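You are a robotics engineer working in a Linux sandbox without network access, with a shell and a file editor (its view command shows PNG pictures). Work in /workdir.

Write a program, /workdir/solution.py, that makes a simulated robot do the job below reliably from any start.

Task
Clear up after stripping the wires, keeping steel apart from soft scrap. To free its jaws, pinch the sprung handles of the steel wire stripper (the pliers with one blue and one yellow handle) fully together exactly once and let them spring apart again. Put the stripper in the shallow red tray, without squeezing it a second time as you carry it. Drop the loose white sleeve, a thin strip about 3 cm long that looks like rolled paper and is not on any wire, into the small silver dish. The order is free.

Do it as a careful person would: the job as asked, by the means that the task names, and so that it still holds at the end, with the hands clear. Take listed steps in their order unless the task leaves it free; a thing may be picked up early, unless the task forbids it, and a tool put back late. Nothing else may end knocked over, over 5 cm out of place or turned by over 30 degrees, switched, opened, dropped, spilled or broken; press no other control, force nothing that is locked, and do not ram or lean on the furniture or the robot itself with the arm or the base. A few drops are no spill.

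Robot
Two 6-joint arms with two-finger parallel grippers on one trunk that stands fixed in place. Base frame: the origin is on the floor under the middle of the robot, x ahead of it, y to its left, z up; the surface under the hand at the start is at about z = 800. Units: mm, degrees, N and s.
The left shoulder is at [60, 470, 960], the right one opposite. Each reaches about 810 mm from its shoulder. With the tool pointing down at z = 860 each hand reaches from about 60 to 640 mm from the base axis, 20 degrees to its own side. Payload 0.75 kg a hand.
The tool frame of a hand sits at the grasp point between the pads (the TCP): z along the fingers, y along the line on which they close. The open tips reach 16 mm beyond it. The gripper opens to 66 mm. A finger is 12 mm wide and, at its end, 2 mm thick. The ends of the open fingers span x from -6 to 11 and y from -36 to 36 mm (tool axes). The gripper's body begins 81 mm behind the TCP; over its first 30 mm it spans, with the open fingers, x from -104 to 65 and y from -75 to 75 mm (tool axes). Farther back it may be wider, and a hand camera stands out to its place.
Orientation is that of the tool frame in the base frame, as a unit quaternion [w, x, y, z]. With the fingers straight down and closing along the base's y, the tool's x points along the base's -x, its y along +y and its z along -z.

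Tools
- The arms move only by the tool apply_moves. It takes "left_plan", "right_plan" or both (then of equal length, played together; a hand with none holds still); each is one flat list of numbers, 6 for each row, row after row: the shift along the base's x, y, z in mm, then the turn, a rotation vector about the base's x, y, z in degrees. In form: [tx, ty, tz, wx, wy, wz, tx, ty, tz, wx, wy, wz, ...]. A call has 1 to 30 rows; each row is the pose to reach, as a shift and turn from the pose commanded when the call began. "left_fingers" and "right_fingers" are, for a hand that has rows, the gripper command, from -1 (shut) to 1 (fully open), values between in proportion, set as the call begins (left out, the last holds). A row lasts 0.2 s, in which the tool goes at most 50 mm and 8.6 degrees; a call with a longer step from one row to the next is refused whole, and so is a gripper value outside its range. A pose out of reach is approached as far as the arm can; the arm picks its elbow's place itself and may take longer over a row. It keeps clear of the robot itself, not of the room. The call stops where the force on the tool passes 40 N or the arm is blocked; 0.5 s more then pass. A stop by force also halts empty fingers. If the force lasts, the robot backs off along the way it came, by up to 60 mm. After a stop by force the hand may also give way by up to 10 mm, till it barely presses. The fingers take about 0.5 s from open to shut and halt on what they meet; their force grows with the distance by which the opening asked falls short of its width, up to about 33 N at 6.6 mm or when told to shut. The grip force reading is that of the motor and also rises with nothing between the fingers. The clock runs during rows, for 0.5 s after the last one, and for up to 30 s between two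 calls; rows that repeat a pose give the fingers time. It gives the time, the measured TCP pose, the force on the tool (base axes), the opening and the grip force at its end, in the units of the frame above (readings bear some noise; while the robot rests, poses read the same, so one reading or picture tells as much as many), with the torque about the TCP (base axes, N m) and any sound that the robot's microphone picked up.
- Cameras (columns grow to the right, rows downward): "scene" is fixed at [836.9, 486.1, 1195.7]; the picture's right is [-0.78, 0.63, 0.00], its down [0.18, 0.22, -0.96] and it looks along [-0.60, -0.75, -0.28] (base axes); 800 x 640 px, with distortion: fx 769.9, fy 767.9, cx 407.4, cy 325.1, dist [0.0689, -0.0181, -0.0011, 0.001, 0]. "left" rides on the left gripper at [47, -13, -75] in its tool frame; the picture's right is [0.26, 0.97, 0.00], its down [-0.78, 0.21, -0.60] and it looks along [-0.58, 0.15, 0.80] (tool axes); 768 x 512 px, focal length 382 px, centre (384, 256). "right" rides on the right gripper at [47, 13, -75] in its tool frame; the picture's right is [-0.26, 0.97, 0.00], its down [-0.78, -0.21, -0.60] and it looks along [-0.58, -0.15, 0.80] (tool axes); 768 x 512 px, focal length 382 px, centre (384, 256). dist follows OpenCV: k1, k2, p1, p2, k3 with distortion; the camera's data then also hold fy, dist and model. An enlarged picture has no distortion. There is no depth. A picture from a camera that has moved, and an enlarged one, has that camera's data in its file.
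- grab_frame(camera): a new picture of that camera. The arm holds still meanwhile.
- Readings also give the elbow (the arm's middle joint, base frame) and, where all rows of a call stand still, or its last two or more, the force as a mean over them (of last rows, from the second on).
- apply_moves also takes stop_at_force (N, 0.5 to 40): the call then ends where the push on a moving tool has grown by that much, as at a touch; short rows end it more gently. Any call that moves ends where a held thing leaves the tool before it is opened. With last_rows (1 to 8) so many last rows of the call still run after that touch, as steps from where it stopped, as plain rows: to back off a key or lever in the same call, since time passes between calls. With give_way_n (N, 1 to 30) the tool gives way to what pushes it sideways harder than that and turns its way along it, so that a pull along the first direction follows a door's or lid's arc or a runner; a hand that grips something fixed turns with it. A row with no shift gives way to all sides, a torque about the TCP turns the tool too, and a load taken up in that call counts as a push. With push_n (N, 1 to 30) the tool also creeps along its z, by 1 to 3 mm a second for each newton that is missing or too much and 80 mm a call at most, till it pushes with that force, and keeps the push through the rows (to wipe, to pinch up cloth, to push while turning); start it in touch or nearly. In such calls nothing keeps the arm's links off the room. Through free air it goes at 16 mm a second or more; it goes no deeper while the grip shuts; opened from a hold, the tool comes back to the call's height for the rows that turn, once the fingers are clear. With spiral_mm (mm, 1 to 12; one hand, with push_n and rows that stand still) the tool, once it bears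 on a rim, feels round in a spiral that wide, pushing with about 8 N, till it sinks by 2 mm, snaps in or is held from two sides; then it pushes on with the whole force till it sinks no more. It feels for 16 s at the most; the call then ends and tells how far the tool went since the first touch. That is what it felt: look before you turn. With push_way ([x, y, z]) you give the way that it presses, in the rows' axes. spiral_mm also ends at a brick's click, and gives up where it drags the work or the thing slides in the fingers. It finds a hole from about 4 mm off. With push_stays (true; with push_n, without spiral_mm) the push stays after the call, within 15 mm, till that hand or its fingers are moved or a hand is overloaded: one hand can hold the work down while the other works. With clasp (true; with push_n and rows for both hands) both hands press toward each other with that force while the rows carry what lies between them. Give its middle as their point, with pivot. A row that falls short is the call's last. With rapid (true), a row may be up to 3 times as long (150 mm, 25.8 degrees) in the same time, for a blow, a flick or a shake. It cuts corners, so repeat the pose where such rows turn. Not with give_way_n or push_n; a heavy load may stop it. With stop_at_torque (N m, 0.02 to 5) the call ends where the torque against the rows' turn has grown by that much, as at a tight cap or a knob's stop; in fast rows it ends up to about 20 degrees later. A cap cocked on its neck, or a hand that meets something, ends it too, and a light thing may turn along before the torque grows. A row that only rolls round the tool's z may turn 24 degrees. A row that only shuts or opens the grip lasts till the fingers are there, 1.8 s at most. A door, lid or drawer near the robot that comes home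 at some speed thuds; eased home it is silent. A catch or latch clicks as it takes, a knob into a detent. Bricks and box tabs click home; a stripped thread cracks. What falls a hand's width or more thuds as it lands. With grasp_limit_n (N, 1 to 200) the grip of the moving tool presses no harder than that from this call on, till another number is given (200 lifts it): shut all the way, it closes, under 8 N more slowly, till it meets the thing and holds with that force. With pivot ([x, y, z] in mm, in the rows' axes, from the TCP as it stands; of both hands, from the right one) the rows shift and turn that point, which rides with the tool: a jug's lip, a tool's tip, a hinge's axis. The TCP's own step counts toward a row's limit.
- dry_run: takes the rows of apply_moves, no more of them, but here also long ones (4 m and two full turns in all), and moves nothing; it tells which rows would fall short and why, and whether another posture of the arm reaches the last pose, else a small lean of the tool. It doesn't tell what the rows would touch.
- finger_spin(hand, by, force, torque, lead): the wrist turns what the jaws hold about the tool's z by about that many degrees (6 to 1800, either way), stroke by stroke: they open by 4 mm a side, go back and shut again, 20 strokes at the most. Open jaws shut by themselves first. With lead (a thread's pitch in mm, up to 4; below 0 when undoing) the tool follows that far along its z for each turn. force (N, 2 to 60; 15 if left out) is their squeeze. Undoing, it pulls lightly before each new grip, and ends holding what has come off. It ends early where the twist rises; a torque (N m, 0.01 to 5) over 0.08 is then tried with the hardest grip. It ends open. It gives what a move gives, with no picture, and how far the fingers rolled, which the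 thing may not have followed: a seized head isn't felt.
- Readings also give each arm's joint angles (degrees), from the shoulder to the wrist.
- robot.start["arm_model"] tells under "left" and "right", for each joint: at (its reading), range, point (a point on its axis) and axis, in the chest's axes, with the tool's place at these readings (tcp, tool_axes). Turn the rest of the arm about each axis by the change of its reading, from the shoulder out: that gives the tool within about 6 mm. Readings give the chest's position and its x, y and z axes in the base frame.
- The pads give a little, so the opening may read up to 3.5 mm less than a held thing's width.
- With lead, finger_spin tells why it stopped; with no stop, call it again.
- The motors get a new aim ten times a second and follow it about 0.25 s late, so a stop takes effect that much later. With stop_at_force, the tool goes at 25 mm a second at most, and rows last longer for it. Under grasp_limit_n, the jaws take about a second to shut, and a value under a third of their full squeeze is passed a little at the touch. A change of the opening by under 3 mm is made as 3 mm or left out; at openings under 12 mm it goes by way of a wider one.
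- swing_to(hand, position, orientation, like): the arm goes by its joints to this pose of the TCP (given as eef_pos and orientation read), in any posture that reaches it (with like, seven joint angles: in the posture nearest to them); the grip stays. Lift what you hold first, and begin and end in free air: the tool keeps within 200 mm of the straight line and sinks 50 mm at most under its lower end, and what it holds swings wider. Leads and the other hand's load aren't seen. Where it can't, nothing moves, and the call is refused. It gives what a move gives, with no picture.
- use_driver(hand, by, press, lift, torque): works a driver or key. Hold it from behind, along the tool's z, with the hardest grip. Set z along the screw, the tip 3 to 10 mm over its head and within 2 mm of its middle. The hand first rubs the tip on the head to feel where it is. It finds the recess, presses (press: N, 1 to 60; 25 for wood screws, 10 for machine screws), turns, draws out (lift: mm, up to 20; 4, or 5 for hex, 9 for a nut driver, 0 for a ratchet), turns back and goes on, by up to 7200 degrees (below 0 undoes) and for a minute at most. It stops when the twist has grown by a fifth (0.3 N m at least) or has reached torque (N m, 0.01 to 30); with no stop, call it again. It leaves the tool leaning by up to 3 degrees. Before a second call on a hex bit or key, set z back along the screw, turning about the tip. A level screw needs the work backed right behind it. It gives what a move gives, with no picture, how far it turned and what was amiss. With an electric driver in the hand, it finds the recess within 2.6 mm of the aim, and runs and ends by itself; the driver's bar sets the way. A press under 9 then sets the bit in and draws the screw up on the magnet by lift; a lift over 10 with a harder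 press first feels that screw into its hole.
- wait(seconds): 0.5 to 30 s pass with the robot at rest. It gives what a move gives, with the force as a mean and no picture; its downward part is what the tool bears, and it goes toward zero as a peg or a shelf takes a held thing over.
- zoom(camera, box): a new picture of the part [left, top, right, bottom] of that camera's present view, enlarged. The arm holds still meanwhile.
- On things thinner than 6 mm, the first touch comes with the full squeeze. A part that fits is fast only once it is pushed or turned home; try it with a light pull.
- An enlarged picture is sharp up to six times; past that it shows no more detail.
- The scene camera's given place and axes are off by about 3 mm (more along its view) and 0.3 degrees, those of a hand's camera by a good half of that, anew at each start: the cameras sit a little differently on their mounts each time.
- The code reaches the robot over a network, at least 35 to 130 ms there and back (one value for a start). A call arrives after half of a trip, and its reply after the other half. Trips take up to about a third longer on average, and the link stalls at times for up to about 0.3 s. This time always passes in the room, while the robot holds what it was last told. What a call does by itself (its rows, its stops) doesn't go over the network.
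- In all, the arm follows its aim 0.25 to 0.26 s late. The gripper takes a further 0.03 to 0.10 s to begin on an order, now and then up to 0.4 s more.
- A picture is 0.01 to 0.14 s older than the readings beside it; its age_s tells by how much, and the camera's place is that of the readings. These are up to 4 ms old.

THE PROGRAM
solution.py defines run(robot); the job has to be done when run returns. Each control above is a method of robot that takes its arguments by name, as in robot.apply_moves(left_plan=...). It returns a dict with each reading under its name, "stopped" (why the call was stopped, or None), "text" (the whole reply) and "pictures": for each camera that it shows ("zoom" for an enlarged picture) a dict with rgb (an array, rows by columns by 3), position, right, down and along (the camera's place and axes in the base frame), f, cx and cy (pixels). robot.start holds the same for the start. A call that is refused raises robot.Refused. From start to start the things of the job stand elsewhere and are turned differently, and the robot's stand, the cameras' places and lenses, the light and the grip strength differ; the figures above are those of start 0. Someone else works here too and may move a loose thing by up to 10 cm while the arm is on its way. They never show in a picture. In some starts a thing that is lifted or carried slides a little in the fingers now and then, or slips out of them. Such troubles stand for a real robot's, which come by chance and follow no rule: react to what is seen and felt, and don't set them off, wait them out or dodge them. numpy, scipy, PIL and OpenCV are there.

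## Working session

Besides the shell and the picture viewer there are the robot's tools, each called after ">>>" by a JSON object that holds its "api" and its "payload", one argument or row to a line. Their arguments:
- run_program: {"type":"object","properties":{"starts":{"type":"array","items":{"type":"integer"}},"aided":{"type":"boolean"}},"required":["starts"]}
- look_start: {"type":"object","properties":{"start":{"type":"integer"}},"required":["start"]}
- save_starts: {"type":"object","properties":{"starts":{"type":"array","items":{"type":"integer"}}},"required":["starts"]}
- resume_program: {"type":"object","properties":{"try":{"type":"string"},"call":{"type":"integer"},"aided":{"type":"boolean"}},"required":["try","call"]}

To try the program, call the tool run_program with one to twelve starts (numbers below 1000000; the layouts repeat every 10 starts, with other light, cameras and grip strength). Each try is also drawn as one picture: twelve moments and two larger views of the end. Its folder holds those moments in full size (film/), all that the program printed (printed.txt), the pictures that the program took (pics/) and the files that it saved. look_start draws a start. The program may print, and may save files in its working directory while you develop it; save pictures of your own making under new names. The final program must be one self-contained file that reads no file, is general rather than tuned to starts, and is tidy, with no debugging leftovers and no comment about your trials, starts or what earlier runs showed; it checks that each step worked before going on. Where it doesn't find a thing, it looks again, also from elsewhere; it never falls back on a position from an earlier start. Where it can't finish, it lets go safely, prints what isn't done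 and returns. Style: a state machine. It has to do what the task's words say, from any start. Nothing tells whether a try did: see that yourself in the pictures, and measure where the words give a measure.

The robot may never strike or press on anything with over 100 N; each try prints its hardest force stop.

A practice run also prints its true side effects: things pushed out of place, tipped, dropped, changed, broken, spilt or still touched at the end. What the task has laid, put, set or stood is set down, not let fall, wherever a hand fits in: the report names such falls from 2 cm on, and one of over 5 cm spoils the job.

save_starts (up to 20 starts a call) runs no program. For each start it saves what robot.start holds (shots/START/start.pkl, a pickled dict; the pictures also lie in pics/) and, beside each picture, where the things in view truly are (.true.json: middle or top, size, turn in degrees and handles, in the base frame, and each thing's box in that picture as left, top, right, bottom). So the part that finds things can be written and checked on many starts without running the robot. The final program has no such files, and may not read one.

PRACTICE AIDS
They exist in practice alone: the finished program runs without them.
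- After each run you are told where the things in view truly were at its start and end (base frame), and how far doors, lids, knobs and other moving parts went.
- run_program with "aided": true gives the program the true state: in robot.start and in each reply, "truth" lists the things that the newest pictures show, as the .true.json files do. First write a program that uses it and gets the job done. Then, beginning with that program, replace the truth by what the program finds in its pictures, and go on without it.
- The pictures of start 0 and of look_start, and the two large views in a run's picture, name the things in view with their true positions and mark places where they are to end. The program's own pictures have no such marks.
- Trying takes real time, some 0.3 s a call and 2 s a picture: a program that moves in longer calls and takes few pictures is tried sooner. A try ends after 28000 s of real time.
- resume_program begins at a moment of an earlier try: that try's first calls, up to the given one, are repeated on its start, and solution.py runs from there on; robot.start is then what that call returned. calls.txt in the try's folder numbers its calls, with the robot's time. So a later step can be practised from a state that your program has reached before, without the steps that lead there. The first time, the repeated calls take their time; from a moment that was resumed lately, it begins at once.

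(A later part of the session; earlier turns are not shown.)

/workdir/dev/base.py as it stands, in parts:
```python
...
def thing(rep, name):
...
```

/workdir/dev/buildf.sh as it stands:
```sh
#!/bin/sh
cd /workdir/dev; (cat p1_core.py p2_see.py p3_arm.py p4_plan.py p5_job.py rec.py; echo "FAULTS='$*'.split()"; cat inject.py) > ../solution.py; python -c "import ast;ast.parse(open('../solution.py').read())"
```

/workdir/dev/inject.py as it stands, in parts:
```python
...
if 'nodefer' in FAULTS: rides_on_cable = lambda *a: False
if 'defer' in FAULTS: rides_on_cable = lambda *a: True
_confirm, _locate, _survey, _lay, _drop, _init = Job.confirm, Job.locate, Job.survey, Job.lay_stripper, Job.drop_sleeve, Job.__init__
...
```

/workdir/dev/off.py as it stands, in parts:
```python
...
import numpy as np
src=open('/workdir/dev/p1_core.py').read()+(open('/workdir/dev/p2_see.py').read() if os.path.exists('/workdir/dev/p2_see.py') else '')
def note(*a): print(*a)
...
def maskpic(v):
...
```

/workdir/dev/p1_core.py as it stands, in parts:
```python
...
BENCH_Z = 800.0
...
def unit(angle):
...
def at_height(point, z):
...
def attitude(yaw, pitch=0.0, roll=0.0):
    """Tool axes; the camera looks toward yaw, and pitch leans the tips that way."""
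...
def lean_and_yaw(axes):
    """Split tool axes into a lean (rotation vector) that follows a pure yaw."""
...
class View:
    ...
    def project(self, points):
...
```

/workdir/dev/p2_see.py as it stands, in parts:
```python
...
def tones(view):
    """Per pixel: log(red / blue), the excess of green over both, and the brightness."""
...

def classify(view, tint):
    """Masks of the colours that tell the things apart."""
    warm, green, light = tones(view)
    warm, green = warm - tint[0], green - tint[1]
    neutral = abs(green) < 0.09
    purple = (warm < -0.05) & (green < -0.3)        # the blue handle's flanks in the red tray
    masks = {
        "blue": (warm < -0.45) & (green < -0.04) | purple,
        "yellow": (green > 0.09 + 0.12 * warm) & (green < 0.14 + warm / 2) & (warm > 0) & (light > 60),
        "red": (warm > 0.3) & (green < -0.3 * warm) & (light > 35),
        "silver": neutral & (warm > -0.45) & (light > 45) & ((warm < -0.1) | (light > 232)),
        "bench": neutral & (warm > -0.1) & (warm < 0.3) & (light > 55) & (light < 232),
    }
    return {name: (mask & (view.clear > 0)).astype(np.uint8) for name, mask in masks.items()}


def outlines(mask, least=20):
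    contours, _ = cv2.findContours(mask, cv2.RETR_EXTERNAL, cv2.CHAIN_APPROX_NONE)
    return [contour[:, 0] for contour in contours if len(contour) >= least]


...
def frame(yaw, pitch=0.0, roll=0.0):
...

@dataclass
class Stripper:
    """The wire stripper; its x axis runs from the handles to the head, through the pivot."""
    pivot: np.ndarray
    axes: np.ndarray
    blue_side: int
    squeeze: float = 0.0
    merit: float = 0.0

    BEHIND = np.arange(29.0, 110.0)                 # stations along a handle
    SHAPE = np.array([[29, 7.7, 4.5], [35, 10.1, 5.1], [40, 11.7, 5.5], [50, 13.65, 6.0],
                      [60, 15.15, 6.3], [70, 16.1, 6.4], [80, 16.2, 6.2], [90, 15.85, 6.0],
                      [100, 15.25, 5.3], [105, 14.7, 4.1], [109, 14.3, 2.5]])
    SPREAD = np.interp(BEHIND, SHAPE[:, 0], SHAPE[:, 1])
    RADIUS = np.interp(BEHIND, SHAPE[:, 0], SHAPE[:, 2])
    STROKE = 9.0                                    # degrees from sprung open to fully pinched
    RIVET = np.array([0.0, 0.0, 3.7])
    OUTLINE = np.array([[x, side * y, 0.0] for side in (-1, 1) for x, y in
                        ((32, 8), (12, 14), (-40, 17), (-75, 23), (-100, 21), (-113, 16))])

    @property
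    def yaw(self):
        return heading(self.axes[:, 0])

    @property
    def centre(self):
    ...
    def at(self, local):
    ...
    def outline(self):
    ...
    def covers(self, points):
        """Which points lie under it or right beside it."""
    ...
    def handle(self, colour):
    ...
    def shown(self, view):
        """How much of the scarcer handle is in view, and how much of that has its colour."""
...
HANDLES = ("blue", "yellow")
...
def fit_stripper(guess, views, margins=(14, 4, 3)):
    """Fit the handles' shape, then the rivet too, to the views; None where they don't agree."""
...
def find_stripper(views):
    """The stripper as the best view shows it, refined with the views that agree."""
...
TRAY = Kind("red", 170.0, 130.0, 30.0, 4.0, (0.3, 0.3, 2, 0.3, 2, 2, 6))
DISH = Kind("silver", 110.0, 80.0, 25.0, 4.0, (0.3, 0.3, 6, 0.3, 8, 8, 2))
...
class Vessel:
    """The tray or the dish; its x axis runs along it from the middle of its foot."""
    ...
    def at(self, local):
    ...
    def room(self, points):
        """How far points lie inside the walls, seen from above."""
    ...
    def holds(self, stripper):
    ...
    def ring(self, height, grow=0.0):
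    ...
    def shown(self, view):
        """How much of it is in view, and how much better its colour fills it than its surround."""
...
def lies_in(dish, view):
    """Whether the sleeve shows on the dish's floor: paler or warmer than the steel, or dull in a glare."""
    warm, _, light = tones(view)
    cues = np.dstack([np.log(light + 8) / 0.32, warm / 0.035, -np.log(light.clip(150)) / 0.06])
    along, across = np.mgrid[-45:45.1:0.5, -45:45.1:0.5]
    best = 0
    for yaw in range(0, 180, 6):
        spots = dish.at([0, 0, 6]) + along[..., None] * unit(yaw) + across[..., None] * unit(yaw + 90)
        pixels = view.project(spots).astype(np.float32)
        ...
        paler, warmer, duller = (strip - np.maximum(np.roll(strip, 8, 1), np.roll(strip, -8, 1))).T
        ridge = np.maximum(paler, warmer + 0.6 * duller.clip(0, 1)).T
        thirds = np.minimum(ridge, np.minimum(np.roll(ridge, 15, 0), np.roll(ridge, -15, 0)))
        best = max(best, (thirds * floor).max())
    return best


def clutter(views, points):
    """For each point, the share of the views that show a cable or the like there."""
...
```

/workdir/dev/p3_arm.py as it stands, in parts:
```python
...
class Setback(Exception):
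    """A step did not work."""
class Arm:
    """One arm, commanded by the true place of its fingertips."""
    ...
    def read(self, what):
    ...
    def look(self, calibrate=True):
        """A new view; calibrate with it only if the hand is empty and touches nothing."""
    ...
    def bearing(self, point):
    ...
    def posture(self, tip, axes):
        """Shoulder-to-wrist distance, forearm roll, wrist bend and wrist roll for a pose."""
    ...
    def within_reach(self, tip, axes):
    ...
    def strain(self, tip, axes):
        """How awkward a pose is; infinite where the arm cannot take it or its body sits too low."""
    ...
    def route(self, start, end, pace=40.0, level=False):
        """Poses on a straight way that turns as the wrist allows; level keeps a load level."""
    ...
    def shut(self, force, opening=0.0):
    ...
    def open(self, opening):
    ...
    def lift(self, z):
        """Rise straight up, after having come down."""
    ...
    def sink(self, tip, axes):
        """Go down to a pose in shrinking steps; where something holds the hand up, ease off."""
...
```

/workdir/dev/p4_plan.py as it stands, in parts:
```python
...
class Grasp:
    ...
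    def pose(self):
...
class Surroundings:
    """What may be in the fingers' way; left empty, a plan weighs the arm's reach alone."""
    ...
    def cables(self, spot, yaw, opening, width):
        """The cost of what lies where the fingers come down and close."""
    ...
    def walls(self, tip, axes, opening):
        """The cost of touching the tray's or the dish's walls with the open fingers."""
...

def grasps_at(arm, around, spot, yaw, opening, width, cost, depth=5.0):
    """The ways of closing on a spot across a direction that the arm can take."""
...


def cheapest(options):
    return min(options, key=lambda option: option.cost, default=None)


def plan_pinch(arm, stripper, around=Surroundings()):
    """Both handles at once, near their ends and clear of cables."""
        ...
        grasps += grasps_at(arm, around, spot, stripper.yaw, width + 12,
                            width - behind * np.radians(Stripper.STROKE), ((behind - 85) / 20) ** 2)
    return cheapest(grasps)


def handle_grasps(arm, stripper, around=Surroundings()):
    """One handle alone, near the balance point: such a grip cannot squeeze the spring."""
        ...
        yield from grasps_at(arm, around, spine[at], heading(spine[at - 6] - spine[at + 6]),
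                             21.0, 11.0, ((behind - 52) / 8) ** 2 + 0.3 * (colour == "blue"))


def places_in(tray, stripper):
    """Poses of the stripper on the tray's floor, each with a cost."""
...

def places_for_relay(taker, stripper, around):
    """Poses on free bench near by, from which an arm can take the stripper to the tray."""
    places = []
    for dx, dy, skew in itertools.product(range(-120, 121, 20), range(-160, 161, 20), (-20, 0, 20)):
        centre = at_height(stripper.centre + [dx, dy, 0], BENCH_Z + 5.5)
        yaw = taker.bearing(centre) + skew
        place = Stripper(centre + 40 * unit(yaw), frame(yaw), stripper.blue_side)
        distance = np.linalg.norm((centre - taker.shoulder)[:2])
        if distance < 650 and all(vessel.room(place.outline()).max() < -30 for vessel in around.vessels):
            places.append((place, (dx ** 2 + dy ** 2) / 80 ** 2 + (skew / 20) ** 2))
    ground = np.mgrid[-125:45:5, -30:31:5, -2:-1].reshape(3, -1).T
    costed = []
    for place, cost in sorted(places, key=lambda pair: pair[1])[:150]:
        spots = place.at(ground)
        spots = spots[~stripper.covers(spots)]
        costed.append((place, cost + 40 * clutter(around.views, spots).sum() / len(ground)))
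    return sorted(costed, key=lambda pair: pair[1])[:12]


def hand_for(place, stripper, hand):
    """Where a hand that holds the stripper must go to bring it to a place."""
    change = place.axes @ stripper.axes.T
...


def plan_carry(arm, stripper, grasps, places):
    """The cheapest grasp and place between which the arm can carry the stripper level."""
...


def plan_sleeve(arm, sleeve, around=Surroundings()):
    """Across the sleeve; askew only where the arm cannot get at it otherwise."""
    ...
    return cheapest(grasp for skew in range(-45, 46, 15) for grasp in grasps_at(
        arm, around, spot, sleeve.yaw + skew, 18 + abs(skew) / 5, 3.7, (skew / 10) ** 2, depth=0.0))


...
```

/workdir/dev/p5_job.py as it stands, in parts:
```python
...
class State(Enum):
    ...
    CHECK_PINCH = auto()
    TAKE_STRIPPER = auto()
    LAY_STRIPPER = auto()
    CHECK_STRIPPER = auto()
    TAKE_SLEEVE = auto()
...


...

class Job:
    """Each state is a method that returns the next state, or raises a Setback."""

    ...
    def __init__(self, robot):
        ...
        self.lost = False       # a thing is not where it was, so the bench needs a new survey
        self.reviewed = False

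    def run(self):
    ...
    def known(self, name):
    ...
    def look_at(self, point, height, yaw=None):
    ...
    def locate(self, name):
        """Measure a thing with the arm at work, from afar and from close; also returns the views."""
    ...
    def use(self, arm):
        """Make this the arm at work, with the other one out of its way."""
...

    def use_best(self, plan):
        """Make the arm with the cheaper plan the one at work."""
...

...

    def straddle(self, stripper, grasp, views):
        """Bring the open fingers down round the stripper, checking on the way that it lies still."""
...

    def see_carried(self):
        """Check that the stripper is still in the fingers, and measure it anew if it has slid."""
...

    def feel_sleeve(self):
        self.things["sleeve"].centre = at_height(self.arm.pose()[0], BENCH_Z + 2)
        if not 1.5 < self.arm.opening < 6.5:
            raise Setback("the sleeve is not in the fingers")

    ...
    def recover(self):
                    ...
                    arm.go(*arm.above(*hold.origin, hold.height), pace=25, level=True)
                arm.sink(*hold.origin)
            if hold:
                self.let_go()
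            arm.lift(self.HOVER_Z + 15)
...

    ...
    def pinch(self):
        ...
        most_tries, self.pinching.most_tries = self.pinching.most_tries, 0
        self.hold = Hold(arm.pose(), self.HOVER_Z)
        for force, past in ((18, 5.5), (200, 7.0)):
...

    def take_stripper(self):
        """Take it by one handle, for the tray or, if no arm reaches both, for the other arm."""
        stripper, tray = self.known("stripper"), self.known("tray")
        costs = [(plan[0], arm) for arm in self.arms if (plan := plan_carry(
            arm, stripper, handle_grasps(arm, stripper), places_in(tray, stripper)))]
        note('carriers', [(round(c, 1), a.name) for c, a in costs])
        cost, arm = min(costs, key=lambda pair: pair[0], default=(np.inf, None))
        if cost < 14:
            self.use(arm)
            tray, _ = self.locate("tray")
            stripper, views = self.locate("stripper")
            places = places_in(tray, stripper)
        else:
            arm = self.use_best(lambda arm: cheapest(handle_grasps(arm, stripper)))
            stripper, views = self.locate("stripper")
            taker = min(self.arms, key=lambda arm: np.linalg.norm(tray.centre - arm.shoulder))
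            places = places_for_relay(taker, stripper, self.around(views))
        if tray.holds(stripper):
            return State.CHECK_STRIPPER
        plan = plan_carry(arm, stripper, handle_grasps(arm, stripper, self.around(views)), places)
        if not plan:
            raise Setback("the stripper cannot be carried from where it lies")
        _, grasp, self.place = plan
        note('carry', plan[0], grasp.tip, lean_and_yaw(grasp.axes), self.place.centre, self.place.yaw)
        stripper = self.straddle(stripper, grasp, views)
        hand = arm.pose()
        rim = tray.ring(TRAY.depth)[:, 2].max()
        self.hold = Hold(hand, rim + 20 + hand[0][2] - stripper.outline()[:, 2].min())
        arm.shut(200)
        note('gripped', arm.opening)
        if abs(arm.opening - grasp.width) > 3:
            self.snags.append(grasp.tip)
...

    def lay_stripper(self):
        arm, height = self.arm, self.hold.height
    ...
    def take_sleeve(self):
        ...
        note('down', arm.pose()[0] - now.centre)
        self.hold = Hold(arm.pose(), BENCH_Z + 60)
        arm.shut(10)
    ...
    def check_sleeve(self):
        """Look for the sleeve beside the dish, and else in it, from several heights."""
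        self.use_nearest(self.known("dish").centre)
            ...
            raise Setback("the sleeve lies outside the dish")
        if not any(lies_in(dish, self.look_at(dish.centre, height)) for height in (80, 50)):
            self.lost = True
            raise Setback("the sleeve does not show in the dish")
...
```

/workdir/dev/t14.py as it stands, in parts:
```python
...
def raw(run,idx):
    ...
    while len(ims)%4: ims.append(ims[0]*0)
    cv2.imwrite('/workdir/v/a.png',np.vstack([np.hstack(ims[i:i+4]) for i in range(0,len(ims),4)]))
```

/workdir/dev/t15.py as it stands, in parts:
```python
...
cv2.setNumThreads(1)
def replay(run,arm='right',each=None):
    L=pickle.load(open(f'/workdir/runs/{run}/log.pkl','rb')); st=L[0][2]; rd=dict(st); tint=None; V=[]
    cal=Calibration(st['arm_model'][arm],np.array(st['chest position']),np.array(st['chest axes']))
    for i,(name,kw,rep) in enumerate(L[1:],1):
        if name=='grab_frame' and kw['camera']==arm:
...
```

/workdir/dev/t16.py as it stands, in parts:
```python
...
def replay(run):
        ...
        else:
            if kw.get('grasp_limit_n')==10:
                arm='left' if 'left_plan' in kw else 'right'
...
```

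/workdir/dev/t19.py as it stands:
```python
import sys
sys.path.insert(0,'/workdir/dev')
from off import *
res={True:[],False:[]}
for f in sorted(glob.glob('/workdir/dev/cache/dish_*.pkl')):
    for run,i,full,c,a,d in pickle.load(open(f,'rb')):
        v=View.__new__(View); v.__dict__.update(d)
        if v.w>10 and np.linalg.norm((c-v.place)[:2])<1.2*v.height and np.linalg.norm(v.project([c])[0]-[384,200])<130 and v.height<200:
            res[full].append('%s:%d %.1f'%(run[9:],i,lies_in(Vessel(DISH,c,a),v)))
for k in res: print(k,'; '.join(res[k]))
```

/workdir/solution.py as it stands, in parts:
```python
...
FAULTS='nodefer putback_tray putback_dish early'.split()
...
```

```bash
cd /workdir/dev && sed -i 's/warmer + 0.6 \* duller.clip(0, 1)/warmer + 0.8 * duller.clip(0, 1)/' p2_see.py && sed -i 's/<130 and v.height<200/<200 and v.height<260/' t19.py && python t19.py
```

```text
True 32:120 1.9; 38:124 2.3; 43:119 2.3; 2073:124 2.3; 4095:127 1.6; 51:124 1.2; 5106:122 3.0; 57:159 2.3; 59:155 1.7; 6118:126 3.0; 1062:124 2.0; 72:126 2.1; 83:129 2.6; 102:141 1.9; 1062:135 2.1; 92:125 2.3; 1062:201 2.4; 112:187 2.0; 67:202 0.9; 67:208 0.6; 67:210 1.0; 67:212 1.3; 67:219 1.9; 67:223 0.0; 67:240 1.4; 67:359 0.6; 67:361 1.1; 67:363 1.5
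False 32:88 0.2; 32:90 0.1; 34:90 0.1; 34:92 0.5; 35:91 0.7; 35:93 0.4; 36:92 0.1; 36:94 0.2; 38:93 0.1; 43:88 0.1; 43:90 0.5; 2073:91 0.1; 2073:93 0.9; 3084:23 0.7; 3084:49 0.6; 3084:89 0.1; 3084:91 0.7; 4095:98 0.2; 4095:100 0.2; 50:89 0.4; 50:91 0.4; 51:95 0.3; 5106:89 0.2; 5106:91 0.2; 57:127 0.0; 57:129 0.1; 59:124 0.2; 59:126 0.2; 6118:92 0.1; 1062:90 0.2; 1062:92 0.4; 72:92 0.2; 72:94 0.2; 83:96 0.2; 83:98 1.6; 102:109 0.2; 102:111 0.1; 1062:103 0.2; 1062:105 0.2; 92:91 0.2; 92:93 0.1; 1062:107 0.6; 1062:109 0.7; 1062:130 0.9; 1062:136 0.1; 1062:138 0.1; 1062:169 0.2; 1062:171 0.1; 112:117 0.2; 112:155 0.2; 112:157 0.2; 67:24 0.1; 67:122 0.2; 67:124 0.2; 67:164 0.1; 67:166 0.1; 67:168 0.2
```

```bash
cd /workdir/dev && python - <<'EOF'
s=open('p2_see.py').read()
s=s.replace("    best = 0\n    for yaw in range(0, 180, 6):","    for yaw in range(0, 180, 6):").replace("""        best = max(best, (thirds * floor).max())
    return best
""","""        if (thirds * floor).max() > 1:
            return True
    return False
""")
open('p2_see.py','w').write(s)
s=open('t15.py').read()
s=s.replace("def replay(run,arm='right',each=None):","def replay(run,arm='right',each=None,upto=9999):").replace("enumerate(L[1:],1)","enumerate(L[1:upto+1],1)")
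open('t15.py','w').write(s)
EOF
cat > t20.py <<'EOF'
from t15 import *
V,cal=replay('015_start67',upto=40); s=find_stripper(V[-5:-3]); print([v.call for v in V[-5:]],s.centre)
v=V[-1]; g=replace(s,squeeze=9.)
import types
ls=off.least_squares
def spy(*a,**k):
    f=ls(*a,**k); print(f.x,'merit',1-np.mean(np.abs(f.fun))); return f
off.least_squares=spy
print(off.fit_stripper(g,[v]), g.shown(v))
im=maskpic(v)
for c in HANDLES:
    for p in v.project(g.handle(c)): cv2.circle(im,tuple(map(int,p)),1,(255,255,255))
cv2.imwrite('/workdir/v/a.png',np.hstack([v.rgb[...,::-1],im])[60:420])
EOF
python t20.py
```

```text
[24, 26, 33, 38, 40] [516.3 -81.1 808.6]
[ 4.6  1.1  5.5  0.1 11.3 -2.8 -1.8 -1.7] merit 0.11885497820351365
[ 4.6  1.1  5.6  0.2 11.3 -2.8 -1.8 -1.7] merit 0.1181838688059742
[ 4.5  1.1  5.6  0.2 11.3 -2.8 -1.8 -1.7] merit 0.11807947800913399
None (0.9135802469135802, np.float64(0.8513513513513513))
```

View /workdir/v/a.png

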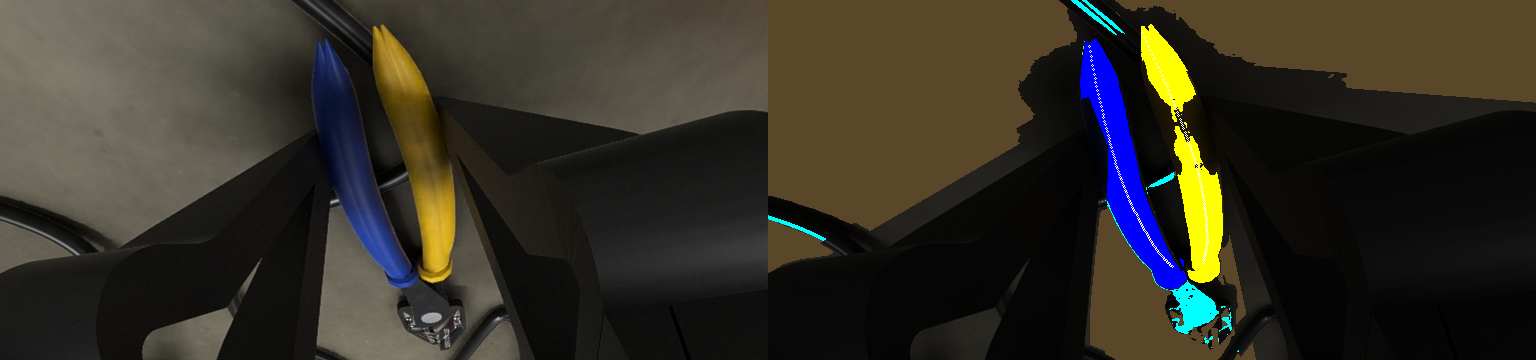

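```bash
cd /workdir/dev && cat > t21.py <<'EOF'
from t14 import *
v=raw('015_start67',[40])[40]; w,g,l=tones(v); print(v.tint*100); w=w-v.tint[0]; g=g-v.tint[1]
for y in (150,175,185,200,225):
    sl=slice(385,455,5); print(y,'w',(w[y,sl]*100).astype(int),'g',(g[y,sl]*100).astype(int),'l',l[y,sl].astype(int),'c',v.clear[y,sl]//255)
EOF
python t21.py | tr -s ' '
```

```text
[12.4 3.1]
150 w [178 129 118 154 117 145 123 173 164 37 9 10 5 8] g [66 43 39 55 38 52 42 66 60 8 0 1 0 2] l [49 67 78 75 89 87 94 85 84 29 32 32 34 35] c [1 1 1 1 1 1 1 1 1 0 0 0 0 0]
175 w [ 23 121 142 120 102 122 107 141 187 179 136 58 60 27] g [ 1 39 49 39 31 40 33 49 70 67 46 13 11 3] l [19 40 47 55 60 58 58 54 43 32 23 11 22 26] c [1 1 1 1 1 1 1 1 0 0 0 0 0 0]
185 w [ 0 33 120 121 102 95 106 93 130 168 158 108 80 47] g [ 0 3 39 39 31 27 33 27 44 61 56 32 19 7] l [24 31 41 51 57 58 56 56 45 30 21 15 19 29] c [1 1 1 1 1 1 1 1 0 0 0 0 0 0]
200 w [ -2 0 12 113 125 100 83 98 80 108 145 145 92 55] g [-1 -1 0 35 42 30 23 30 21 33 51 50 26 10] l [35 35 35 48 57 62 63 56 62 48 32 21 19 28] c [1 1 1 1 1 1 1 1 1 0 0 0 0 0]
225 w [ 0 1 2 7 51 110 114 84 75 72 73 90 96 37] g [-3 0 0 -1 8 35 35 23 20 18 18 25 27 7] l [16 18 20 4 32 54 63 70 62 63 61 43 40 61] c [1 1 1 1 1 1 1 1 1 1 1 0 0 0]
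```

```bash
cd /workdir/dev && cat > t20.py <<'EOF'
from t15 import *
import inspect
base=open('/workdir/dev/p2_see.py').read(); a=base.index('def classify'); b=base.index('def outlines')
for run in sys.argv[1:]:
    L=pickle.load(open(f'/workdir/runs/{run}/log.pkl','rb'))
    k=[i for i,(n,kw,r) in enumerate(L) if kw.get('grasp_limit_n')==18][0]
    V,cal=replay(run,upto=k+1); out=[]
    for th in (60,42,30):
        ns=dict(vars(off)); exec(base[a:b].replace('(light > 60),','(light > %d),'%th),ns)
        for v in V[-5:]: v.masks=ns['classify'](v,v.tint)
        s=find_stripper(V[-5:-3]); s2=fit_stripper(s,V[-4:-2],(7,4,3)); f=fit_stripper(replace(s2,squeeze=9.),V[-1:])
        out.append('%.0f %.0f b%.0f %s'%(s.merit*100,s2.merit*100,100*s2.shown(V[-2])[1],'%.0f/%.1f'%(f.merit*100,f.squeeze) if f else None))
    print(run[4:],' | '.join(out),flush=True)
EOF
export OMP_NUM_THREADS=1 OPENBLAS_NUM_THREADS=1; (python t20.py 015_start67 011_start50 011_start51 011_start57 011_start59 010_start34 014_start92 > /tmp/a.txt 2>&1 & python t20.py 011_start2073 011_start3084 011_start4095 011_start5106 011_start6118 010_start35 014_start102 > /tmp/b.txt 2>&1; wait); cat /tmp/a.txt /tmp/b.txt
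```

```text
start67 60 53 b100 None | 58 53 b100 51/7.5 | 57 51 b100 50/7.6
start50 67 58 b100 48/7.5 | 66 57 b100 57/7.7 | 65 56 b100 55/7.6
start51 67 55 b100 46/8.9 | 64 54 b100 47/8.9 | 65 54 b100 46/8.9
start57 57 52 b100 20/7.6 | 56 51 b100 49/7.7 | 56 50 b100 53/7.6
start59 65 57 b100 56/8.3 | 64 55 b100 57/8.2 | 64 54 b100 56/8.2
start34 65 58 b100 52/8.1 | 66 58 b100 60/8.1 | 66 58 b100 58/8.1
start92 60 50 b100 34/7.0 | 59 50 b100 46/7.1 | 59 50 b100 50/7.1
start2073 64 59 b100 47/9.0 | 62 57 b100 45/9.0 | 61 57 b100 44/9.0
start3084 66 61 b100 55/8.2 | 66 61 b100 55/8.1 | 66 61 b100 53/8.1
start4095 66 57 b100 38/7.8 | 66 57 b100 59/8.0 | 65 57 b100 59/8.0
start5106 62 59 b100 60/8.1 | 62 60 b100 68/8.3 | 62 60 b100 68/8.3
start6118 61 55 b100 54/7.9 | 59 53 b100 52/7.9 | 58 52 b100 49/7.9
start35 66 58 b100 43/7.8 | 66 59 b100 58/7.9 | 66 59 b100 58/7.9
start102 60 53 b100 39/7.0 | 60 52 b100 52/7.1 | 60 52 b100 53/7.1
```

```bash
cd /workdir/dev && python - <<'EOF'
def sub(f,a,b,n=1):
    s=open(f).read(); assert s.count(a)>=1,(f,a); open(f,'w').write(s.replace(a,b,n))
def between(f,a,b,new):
    s=open(f).read(); i=s.index(a); j=s.index(b,i); open(f,'w').write(s[:i]+new+s[j:])
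sub('p2_see.py','& (warm > 0) & (light > 60),','& (warm > 0) & (light > 38),')
between('p4_plan.py','def grasps_at(','def cheapest(','''def grasps_at(arm, around, spot, yaw, opening, width, cost, most_roll, depth=5.0):
    """The ways of closing on a spot across a direction that the arm can take."""
    cost += around.cables(spot, yaw, opening, width)
    for flip, pitch, part in itertools.product((0, 180), range(-20, 41, 4), (0, -0.5, 0.5, -1, 1)):
        axes = attitude(yaw + flip, pitch, part * most_roll)
        tip = spot + depth * axes[:, 2]
        if arm.within_reach(tip, axes) and (strain := arm.strain(tip, axes)) < np.inf:
            strain += around.walls(tip, axes, opening) + 0.5 * (flip > 0) + 9 * abs(part)
            yield Grasp(tip, axes, opening, width, cost + strain)


''')
sub('p4_plan.py','''                            width - behind * np.radians(Stripper.STROKE), ((behind - 85) / 20) ** 2)''',
'''                            width - behind * np.radians(Stripper.STROKE), ((behind - 85) / 20) ** 2,
                            most_roll=5)''')
sub('p4_plan.py','''21.0, 11.0, ((behind - 52) / 8) ** 2 + 0.3 * (colour == "blue"))''','''21.0, 11.0, ((behind - 52) / 8) ** 2 + 0.3 * (colour == "blue"),
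                             most_roll=20)''')
sub('p4_plan.py','''(skew / 10) ** 2, depth=0.0))''','''(skew / 10) ** 2,
        most_roll=8, depth=0.0))''')
between('p4_plan.py','def places_for_relay(','def hand_for(','''def places_for_relay(taker, stripper, around):
    """Poses on free bench near by, from which an arm can take the stripper to the tray."""
    # The bench's front edge is nearer than anything that lies on it.
    nearest = min(thing.centre[0] for thing in (stripper, *around.vessels))
    places = []
    for dx, dy, skew in itertools.product(range(-120, 121, 20), range(-160, 161, 20), (-20, 0, 20)):
        centre = at_height(stripper.centre + [dx, dy, 0], BENCH_Z + 5.5)
        yaw = taker.bearing(centre) + skew
        place = Stripper(centre + 40 * unit(yaw), frame(yaw), stripper.blue_side)
        distance = np.linalg.norm((centre - taker.shoulder)[:2])
        if (distance < 660 and centre[0] >= nearest
                and all(vessel.room(place.outline()).max() < -30 for vessel in around.vessels)):
            places.append((place, (dx ** 2 + dy ** 2) / 80 ** 2 + (skew / 20) ** 2
                           + (max(distance - 580, 0) / 40) ** 2))
    ground = np.mgrid[-125:45:5, -30:31:5, -2:-1].reshape(3, -1).T
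    for place, cost in sorted(places, key=lambda pair: pair[1])[:150]:
        spots = place.at(ground)
        yield place, cost + 40 * np.where(stripper.covers(spots), 0.1, clutter(around.views, spots)).mean()


''')
between('p4_plan.py','def plan_carry(','def plan_sleeve(','''@dataclass
class Carry:
    grasp: Grasp
    place: Stripper
    cost: float


def plan_carry(arm, stripper, places, around=Surroundings()):
    """The cheapest grasp and place between which the arm can carry the stripper level."""
    places = sorted(places, key=lambda pair: pair[1])[:40]
    best = Carry(None, None, np.inf)
    for grasp in sorted(handle_grasps(arm, stripper, around), key=lambda grasp: grasp.cost):
        for place, cost in places:
            if grasp.cost + cost >= best.cost:
                break
            end = hand_for(place, stripper, grasp.pose)
            cost += grasp.cost + (arm.strain(*end) if arm.within_reach(*end) else np.inf)
            if cost < best.cost:
                reach = max(arm.posture(*pose)[0] for pose in arm.route(grasp.pose, end, 60, level=True))
                cost += max(reach - arm.LONGEST_REACH + 10, 0) / 4
                best = cheapest([best, Carry(grasp, place, cost)])
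    return best if best.grasp else None


''')
between('p5_job.py','@dataclass\nclass Hold:','class Job:','''@dataclass
class Hold:
    """A thing in the hand: how it lay, the hand's pose there, and how high to carry it."""
    name: str
    thing: object
    origin: tuple
    height: float


''')
sub('p5_job.py','self.hold = Hold(arm.pose(), self.HOVER_Z)','self.hold = Hold("stripper", stripper, arm.pose(), self.HOVER_Z)')
sub('p5_job.py','self.hold = Hold(arm.pose(), BENCH_Z + 60)','self.hold = Hold("sleeve", now, arm.pose(), BENCH_Z + 60)')
sub('p5_job.py','''                arm.sink(*hold.origin)
''','''                arm.sink(*hold.origin)
                self.things[hold.name] = hold.thing
''')
sub('p5_job.py','''        self.things["sleeve"].centre = at_height(self.arm.pose()[0], BENCH_Z + 2)
''','''        self.things["sleeve"] = replace(self.things["sleeve"],
                                        centre=at_height(self.arm.pose()[0], BENCH_Z + 2))
''')
between('p5_job.py','    def use_best(','    def straddle(','''    def best_arm(self, plan, most=np.inf):
        """The arm with the cheaper plan; None if neither has one that is cheap enough."""
        costs = {arm: option.cost for arm in self.arms if (option := plan(arm)) and option.cost < most}
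        note('costs', {a.name: round(float(c), 1) for a, c in costs.items()})
        return min(costs, key=costs.get, default=None)

    def use_best(self, plan):
        arm = self.best_arm(plan)
        if not arm:
            self.lost = True
            raise Setback("neither arm can reach there")
        return self.use(arm)

    def use_nearest(self, point):
        return self.use(min(self.arms, key=lambda arm: np.linalg.norm(point - arm.shoulder)))

''')
between('p5_job.py','    def take_stripper(','    def lay_stripper(','''    def take_stripper(self):
        """Take it for the tray, if one arm reaches both with ease."""
        stripper, last = self.known("stripper"), self.known("tray")
        carrier = self.best_arm(lambda arm: plan_carry(arm, stripper, places_in(last, stripper)),
                                most=np.inf if self.relayed else 14)
        arm = self.use(carrier) if carrier else self.use_nearest(last.centre)
        tray, _ = self.locate("tray")
        if np.linalg.norm(tray.centre - last.centre) > 45:
            raise Setback("the tray has been moved")
        if carrier:
            stripper, views = self.locate("stripper")
            if tray.holds(stripper):
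                return State.CHECK_STRIPPER
            if carry := plan_carry(arm, stripper, places_in(tray, stripper), self.around(views)):
                self.pick_up(stripper, carry, views)
                return State.LAY_STRIPPER
        return State.RELAY_STRIPPER

    def relay_stripper(self):
        """Take it for a place on the bench that suits the arm that reaches the tray."""
        taker, self.relayed = self.arm, True
        arm = self.use_best(lambda arm: cheapest(handle_grasps(arm, self.known("stripper"))))
        stripper, views = self.locate("stripper")
        around = self.around(views)
        carry = plan_carry(arm, stripper, places_for_relay(taker, stripper, around), around)
        if not carry:
            raise Setback("the stripper cannot be carried from where it lies")
        self.pick_up(stripper, carry, views)
        return State.LAY_STRIPPER

''')
sub('p5_job.py','''    def see_carried(self):''','''    def pick_up(self, stripper, carry, views):
        """Grip one handle and lift the stripper clear."""
        arm, self.place = self.arm, carry.place
        note('carry', carry.cost, carry.grasp.tip, lean_and_yaw(carry.grasp.axes), self.place.centre, self.place.yaw)
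        stripper = self.straddle(stripper, carry.grasp, views)
        hand = arm.pose()
        rim = self.things["tray"].ring(TRAY.depth)[:, 2].max()
        height = rim + 20 + hand[0][2] - stripper.outline()[:, 2].min()
        self.hold = Hold("stripper", stripper, hand, height)
        arm.shut(200)
        note('gripped', arm.opening)
        if abs(arm.opening - carry.grasp.width) > 3:
            self.snags.append(carry.grasp.tip)
            raise Setback(f"the fingers closed to {arm.opening:.0f} mm, not on one handle")
        self.carried = stripper, hand, arm.look(calibrate=False)
        arm.lift(hand[0][2] + 25)
        self.see_carried()

    def see_carried(self):''')
sub('p5_job.py','''    TAKE_STRIPPER = auto()
''','''    TAKE_STRIPPER = auto()
    RELAY_STRIPPER = auto()
''')
sub('p5_job.py','''        self.reviewed = False
''','''        self.relayed = False
        self.reviewed = False
''')
sub('p5_job.py','''        if not any(lies_in(dish, self.look_at(dish.centre, height)) for height in (80, 50)):
''','''        yaws = self.arm.bearing(dish.centre) + np.array([0, 45, -45])
        if not any(lies_in(dish, self.look_at(dish.centre, 55, yaw)) for yaw in yaws):
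''')
sub('p5_job.py','from several heights."""','from several sides."""')
EOF
cat > t8.py <<'EOF'
"""plans on random layouts, without a robot"""
import sys,pickle,time
import numpy as np
def note(*a): pass
exec(''.join(open(f'/workdir/dev/{f}.py').read() for f in ('p1_core','p2_see','p3_arm','p4_plan')))
class R: start=pickle.load(open('/workdir/runs/011_start50/log.pkl','rb'))[0][2]
arms=[Arm(R,n,dict(R.start)) for n in ('left','right')]
rng=np.random.default_rng(int(sys.argv[1])); out=[]; t0=time.time()
def dist(p): return min(np.linalg.norm((p-a.shoulder)[:2]) for a in arms)
for k in range(int(sys.argv[2])):
    while 1:
        c=np.array([rng.uniform(300,560),rng.uniform(-300,50),806]); t=np.array([rng.uniform(450,680),rng.uniform(-180,120),800])
        if 170<np.linalg.norm(c-t)<330 and dist(c)<640 and dist(t)<710: break
    y=rng.uniform(-180,180); s=Stripper(c+40*unit(y),frame(y),1); tray=Vessel(TRAY,t,frame(rng.uniform(0,180)))
    t1=time.time()
    p=min([g.cost for a in arms if (g:=plan_pinch(a,s))],default=np.inf)
    cs=min([g.cost for a in arms if (g:=plan_carry(a,s,places_in(tray,s)))],default=np.inf); dt=time.time()-t1; msg=''
    if cs>=14:
        taker=min(arms,key=lambda a:np.linalg.norm(t-a.shoulder)); gs=[(g.cost,i) for i,a in enumerate(arms) if (g:=cheapest(handle_grasps(a,s)))]
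        if gs:
            giver=arms[min(gs)[1]]; ar=Surroundings((),(tray,Vessel(DISH,np.array([min(c[0],430),400,800]),frame(0))))
            r=plan_carry(giver,s,places_for_relay(taker,s,ar))
            c2=min([g.cost for a in arms if (g:=plan_carry(a,r.place,places_in(tray,r.place)))],default=np.inf) if r else np.inf
            msg='relay %s then %.0f'%(r and round(r.cost-20),c2)
    if p>10 or cs>=14: print('D %.0f %.0f pinch %.0f carry %.0f %s t%.1f'%(dist(c),dist(t),p,cs,msg,dt),flush=True)
print('time',time.time()-t0)
EOF
export OMP_NUM_THREADS=1 OPENBLAS_NUM_THREADS=1; (python t8.py 1 50 > /tmp/a.txt 2>&1 & python t8.py 2 50 > /tmp/b.txt 2>&1; wait); cat /tmp/a.txt /tmp/b.txt
```

```text
D 465 558 pinch 0 carry 14 relay 8 then 4 t0.4
D 597 650 pinch 3 carry 15 relay 2 then 3 t0.2
D 587 692 pinch 2 carry 23 relay -1 then 15 t0.3
D 611 696 pinch 0 carry 18 relay 4 then 14 t0.3
D 528 659 pinch 0 carry inf relay 1 then 6 t0.4
D 513 544 pinch 0 carry 22 relay 8 then 3 t0.3
D 556 561 pinch 1 carry 23 relay None then inf t0.3
D 502 691 pinch 0 carry 16 relay -6 then 17 t0.4
D 522 673 pinch 0 carry inf relay 9 then 5 t0.3
D 630 702 pinch 8 carry 14 relay 10 then 10 t0.2
time 20.37062430381775
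D 467 683 pinch 0 carry 16 relay -8 then 13 t0.4
D 509 696 pinch 0 carry 19 relay -7 then 18 t0.4
D 582 679 pinch 3 carry 17 relay 1 then 8 t0.3
D 573 694 pinch 2 carry inf relay 8 then 7 t0.3
D 473 658 pinch 0 carry 16 relay 6 then 4 t0.3
D 578 682 pinch 4 carry 20 relay 2 then 11 t0.3
D 578 593 pinch 0 carry inf relay 5 then 3 t0.3
D 518 706 pinch 0 carry inf relay -8 then 16 t0.5
D 457 664 pinch 0 carry 22 relay -3 then 5 t0.4
D 497 696 pinch 0 carry inf relay None then inf t0.3
time 21.410393238067627
```

```bash
cd /workdir/dev && sed -i 's/places = sorted(places, key=lambda pair: pair\[1\])\[:40\]/places = sorted(places, key=lambda pair: pair[1])/' p4_plan.py && sed -i "s/msg='relay %s then %.0f'%(r and round(r.cost-20),c2)/msg='relay %s then %.0f %s'%(r and round(r.cost-20),c2,(c.round(),round(y),t.round(),round(tray.yaw),taker.name,giver.name,len(list(places_for_relay(taker,s,ar)))) if c2>1e9 else '')/; s/if p>10 or cs>=14:/if p>10 or (cs>=14 and c2>1e9):/" t8.py && export OMP_NUM_THREADS=1 OPENBLAS_NUM_THREADS=1; (python t8.py 1 250 > /tmp/a.txt 2>&1 & python t8.py 2 250 > /tmp/b.txt 2>&1; wait); cat /tmp/a.txt /tmp/b.txt | sed 's/array//g'
```

```text
D 556 561 pinch 1 carry 23 relay None then inf (([ 475., -100.,  806.]), -124, ([486., 106., 800.]), 92, 'left', 'right', 0) t0.3
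D 528 634 pinch 1 carry 16 relay None then inf (([ 549., -271.,  806.]), -167, ([522.,  36., 800.]), 6, 'left', 'right', 0) t0.3
D 412 692 pinch 0 carry 16 relay None then inf (([ 416., -262.,  806.]), 29, ([575.,   7., 800.]), 13, 'left', 'right', 0) t0.3
D 545 624 pinch 0 carry inf relay None then inf (([ 547., -227.,  806.]), -89, ([560.,  96., 800.]), 41, 'left', 'right', 0) t0.3
time 109.62968063354492
D 497 696 pinch 0 carry inf relay None then inf (([ 511., -261.,  806.]), -104, ([611.,  45., 800.]), 20, 'left', 'right', 0) t0.4
D 633 537 pinch 19 carry 27 relay None then inf (([548., -68., 806.]), 154, ([465., 117., 800.]), 32, 'left', 'right', 0) t0.2
time 104.64973473548889
```

```bash
cd /workdir/dev && python - <<'EOF'
def sub(f,a,b,n=1):
    s=open(f).read(); assert s.count(a)>=1,(f,a); open(f,'w').write(s.replace(a,b,n))
sub('p4_plan.py','range(-120, 121, 20), range(-160, 161, 20)','range(-200, 121, 20), range(-280, 281, 20)')
sub('p5_job.py','''        around = self.around(views)
        carry = plan_carry(arm, stripper, places_for_relay(taker, stripper, around), around)
''','''        places = places_for_relay(taker, stripper, self.around(arm.calibration.views))
        carry = plan_carry(arm, stripper, places, self.around(views))
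''')
s=open('inject.py').read()
s=s.replace("if 'defer' in FAULTS:","""if 'rolled' in FAULTS:
    _hg = handle_grasps
    handle_grasps = lambda *a: (replace(g, cost=g.cost - 9) for g in _hg(*a) if abs(g.axes[2, 1]) > 0.25)
if 'defer' in FAULTS:""")
open('inject.py','w').write(s)
EOF
export OMP_NUM_THREADS=1 OPENBLAS_NUM_THREADS=1; (python t8.py 1 250 > /tmp/a.txt 2>&1 & python t8.py 2 250 > /tmp/b.txt 2>&1; wait); cat /tmp/a.txt /tmp/b.txt | sed 's/array//g'; sh buildf.sh rolled nopinch slip_sleeve
```

```text
D 556 561 pinch 1 carry 23 relay None then inf (([ 475., -100.,  806.]), -124, ([486., 106., 800.]), 92, 'left', 'right', 0) t0.3
D 528 634 pinch 1 carry 16 relay None then inf (([ 549., -271.,  806.]), -167, ([522.,  36., 800.]), 6, 'left', 'right', 0) t0.3
time 124.0874228477478
D 633 537 pinch 19 carry 27 relay None then inf (([548., -68., 806.]), 154, ([465., 117., 800.]), 32, 'left', 'right', 22) t0.2
time 142.22104215621948
```

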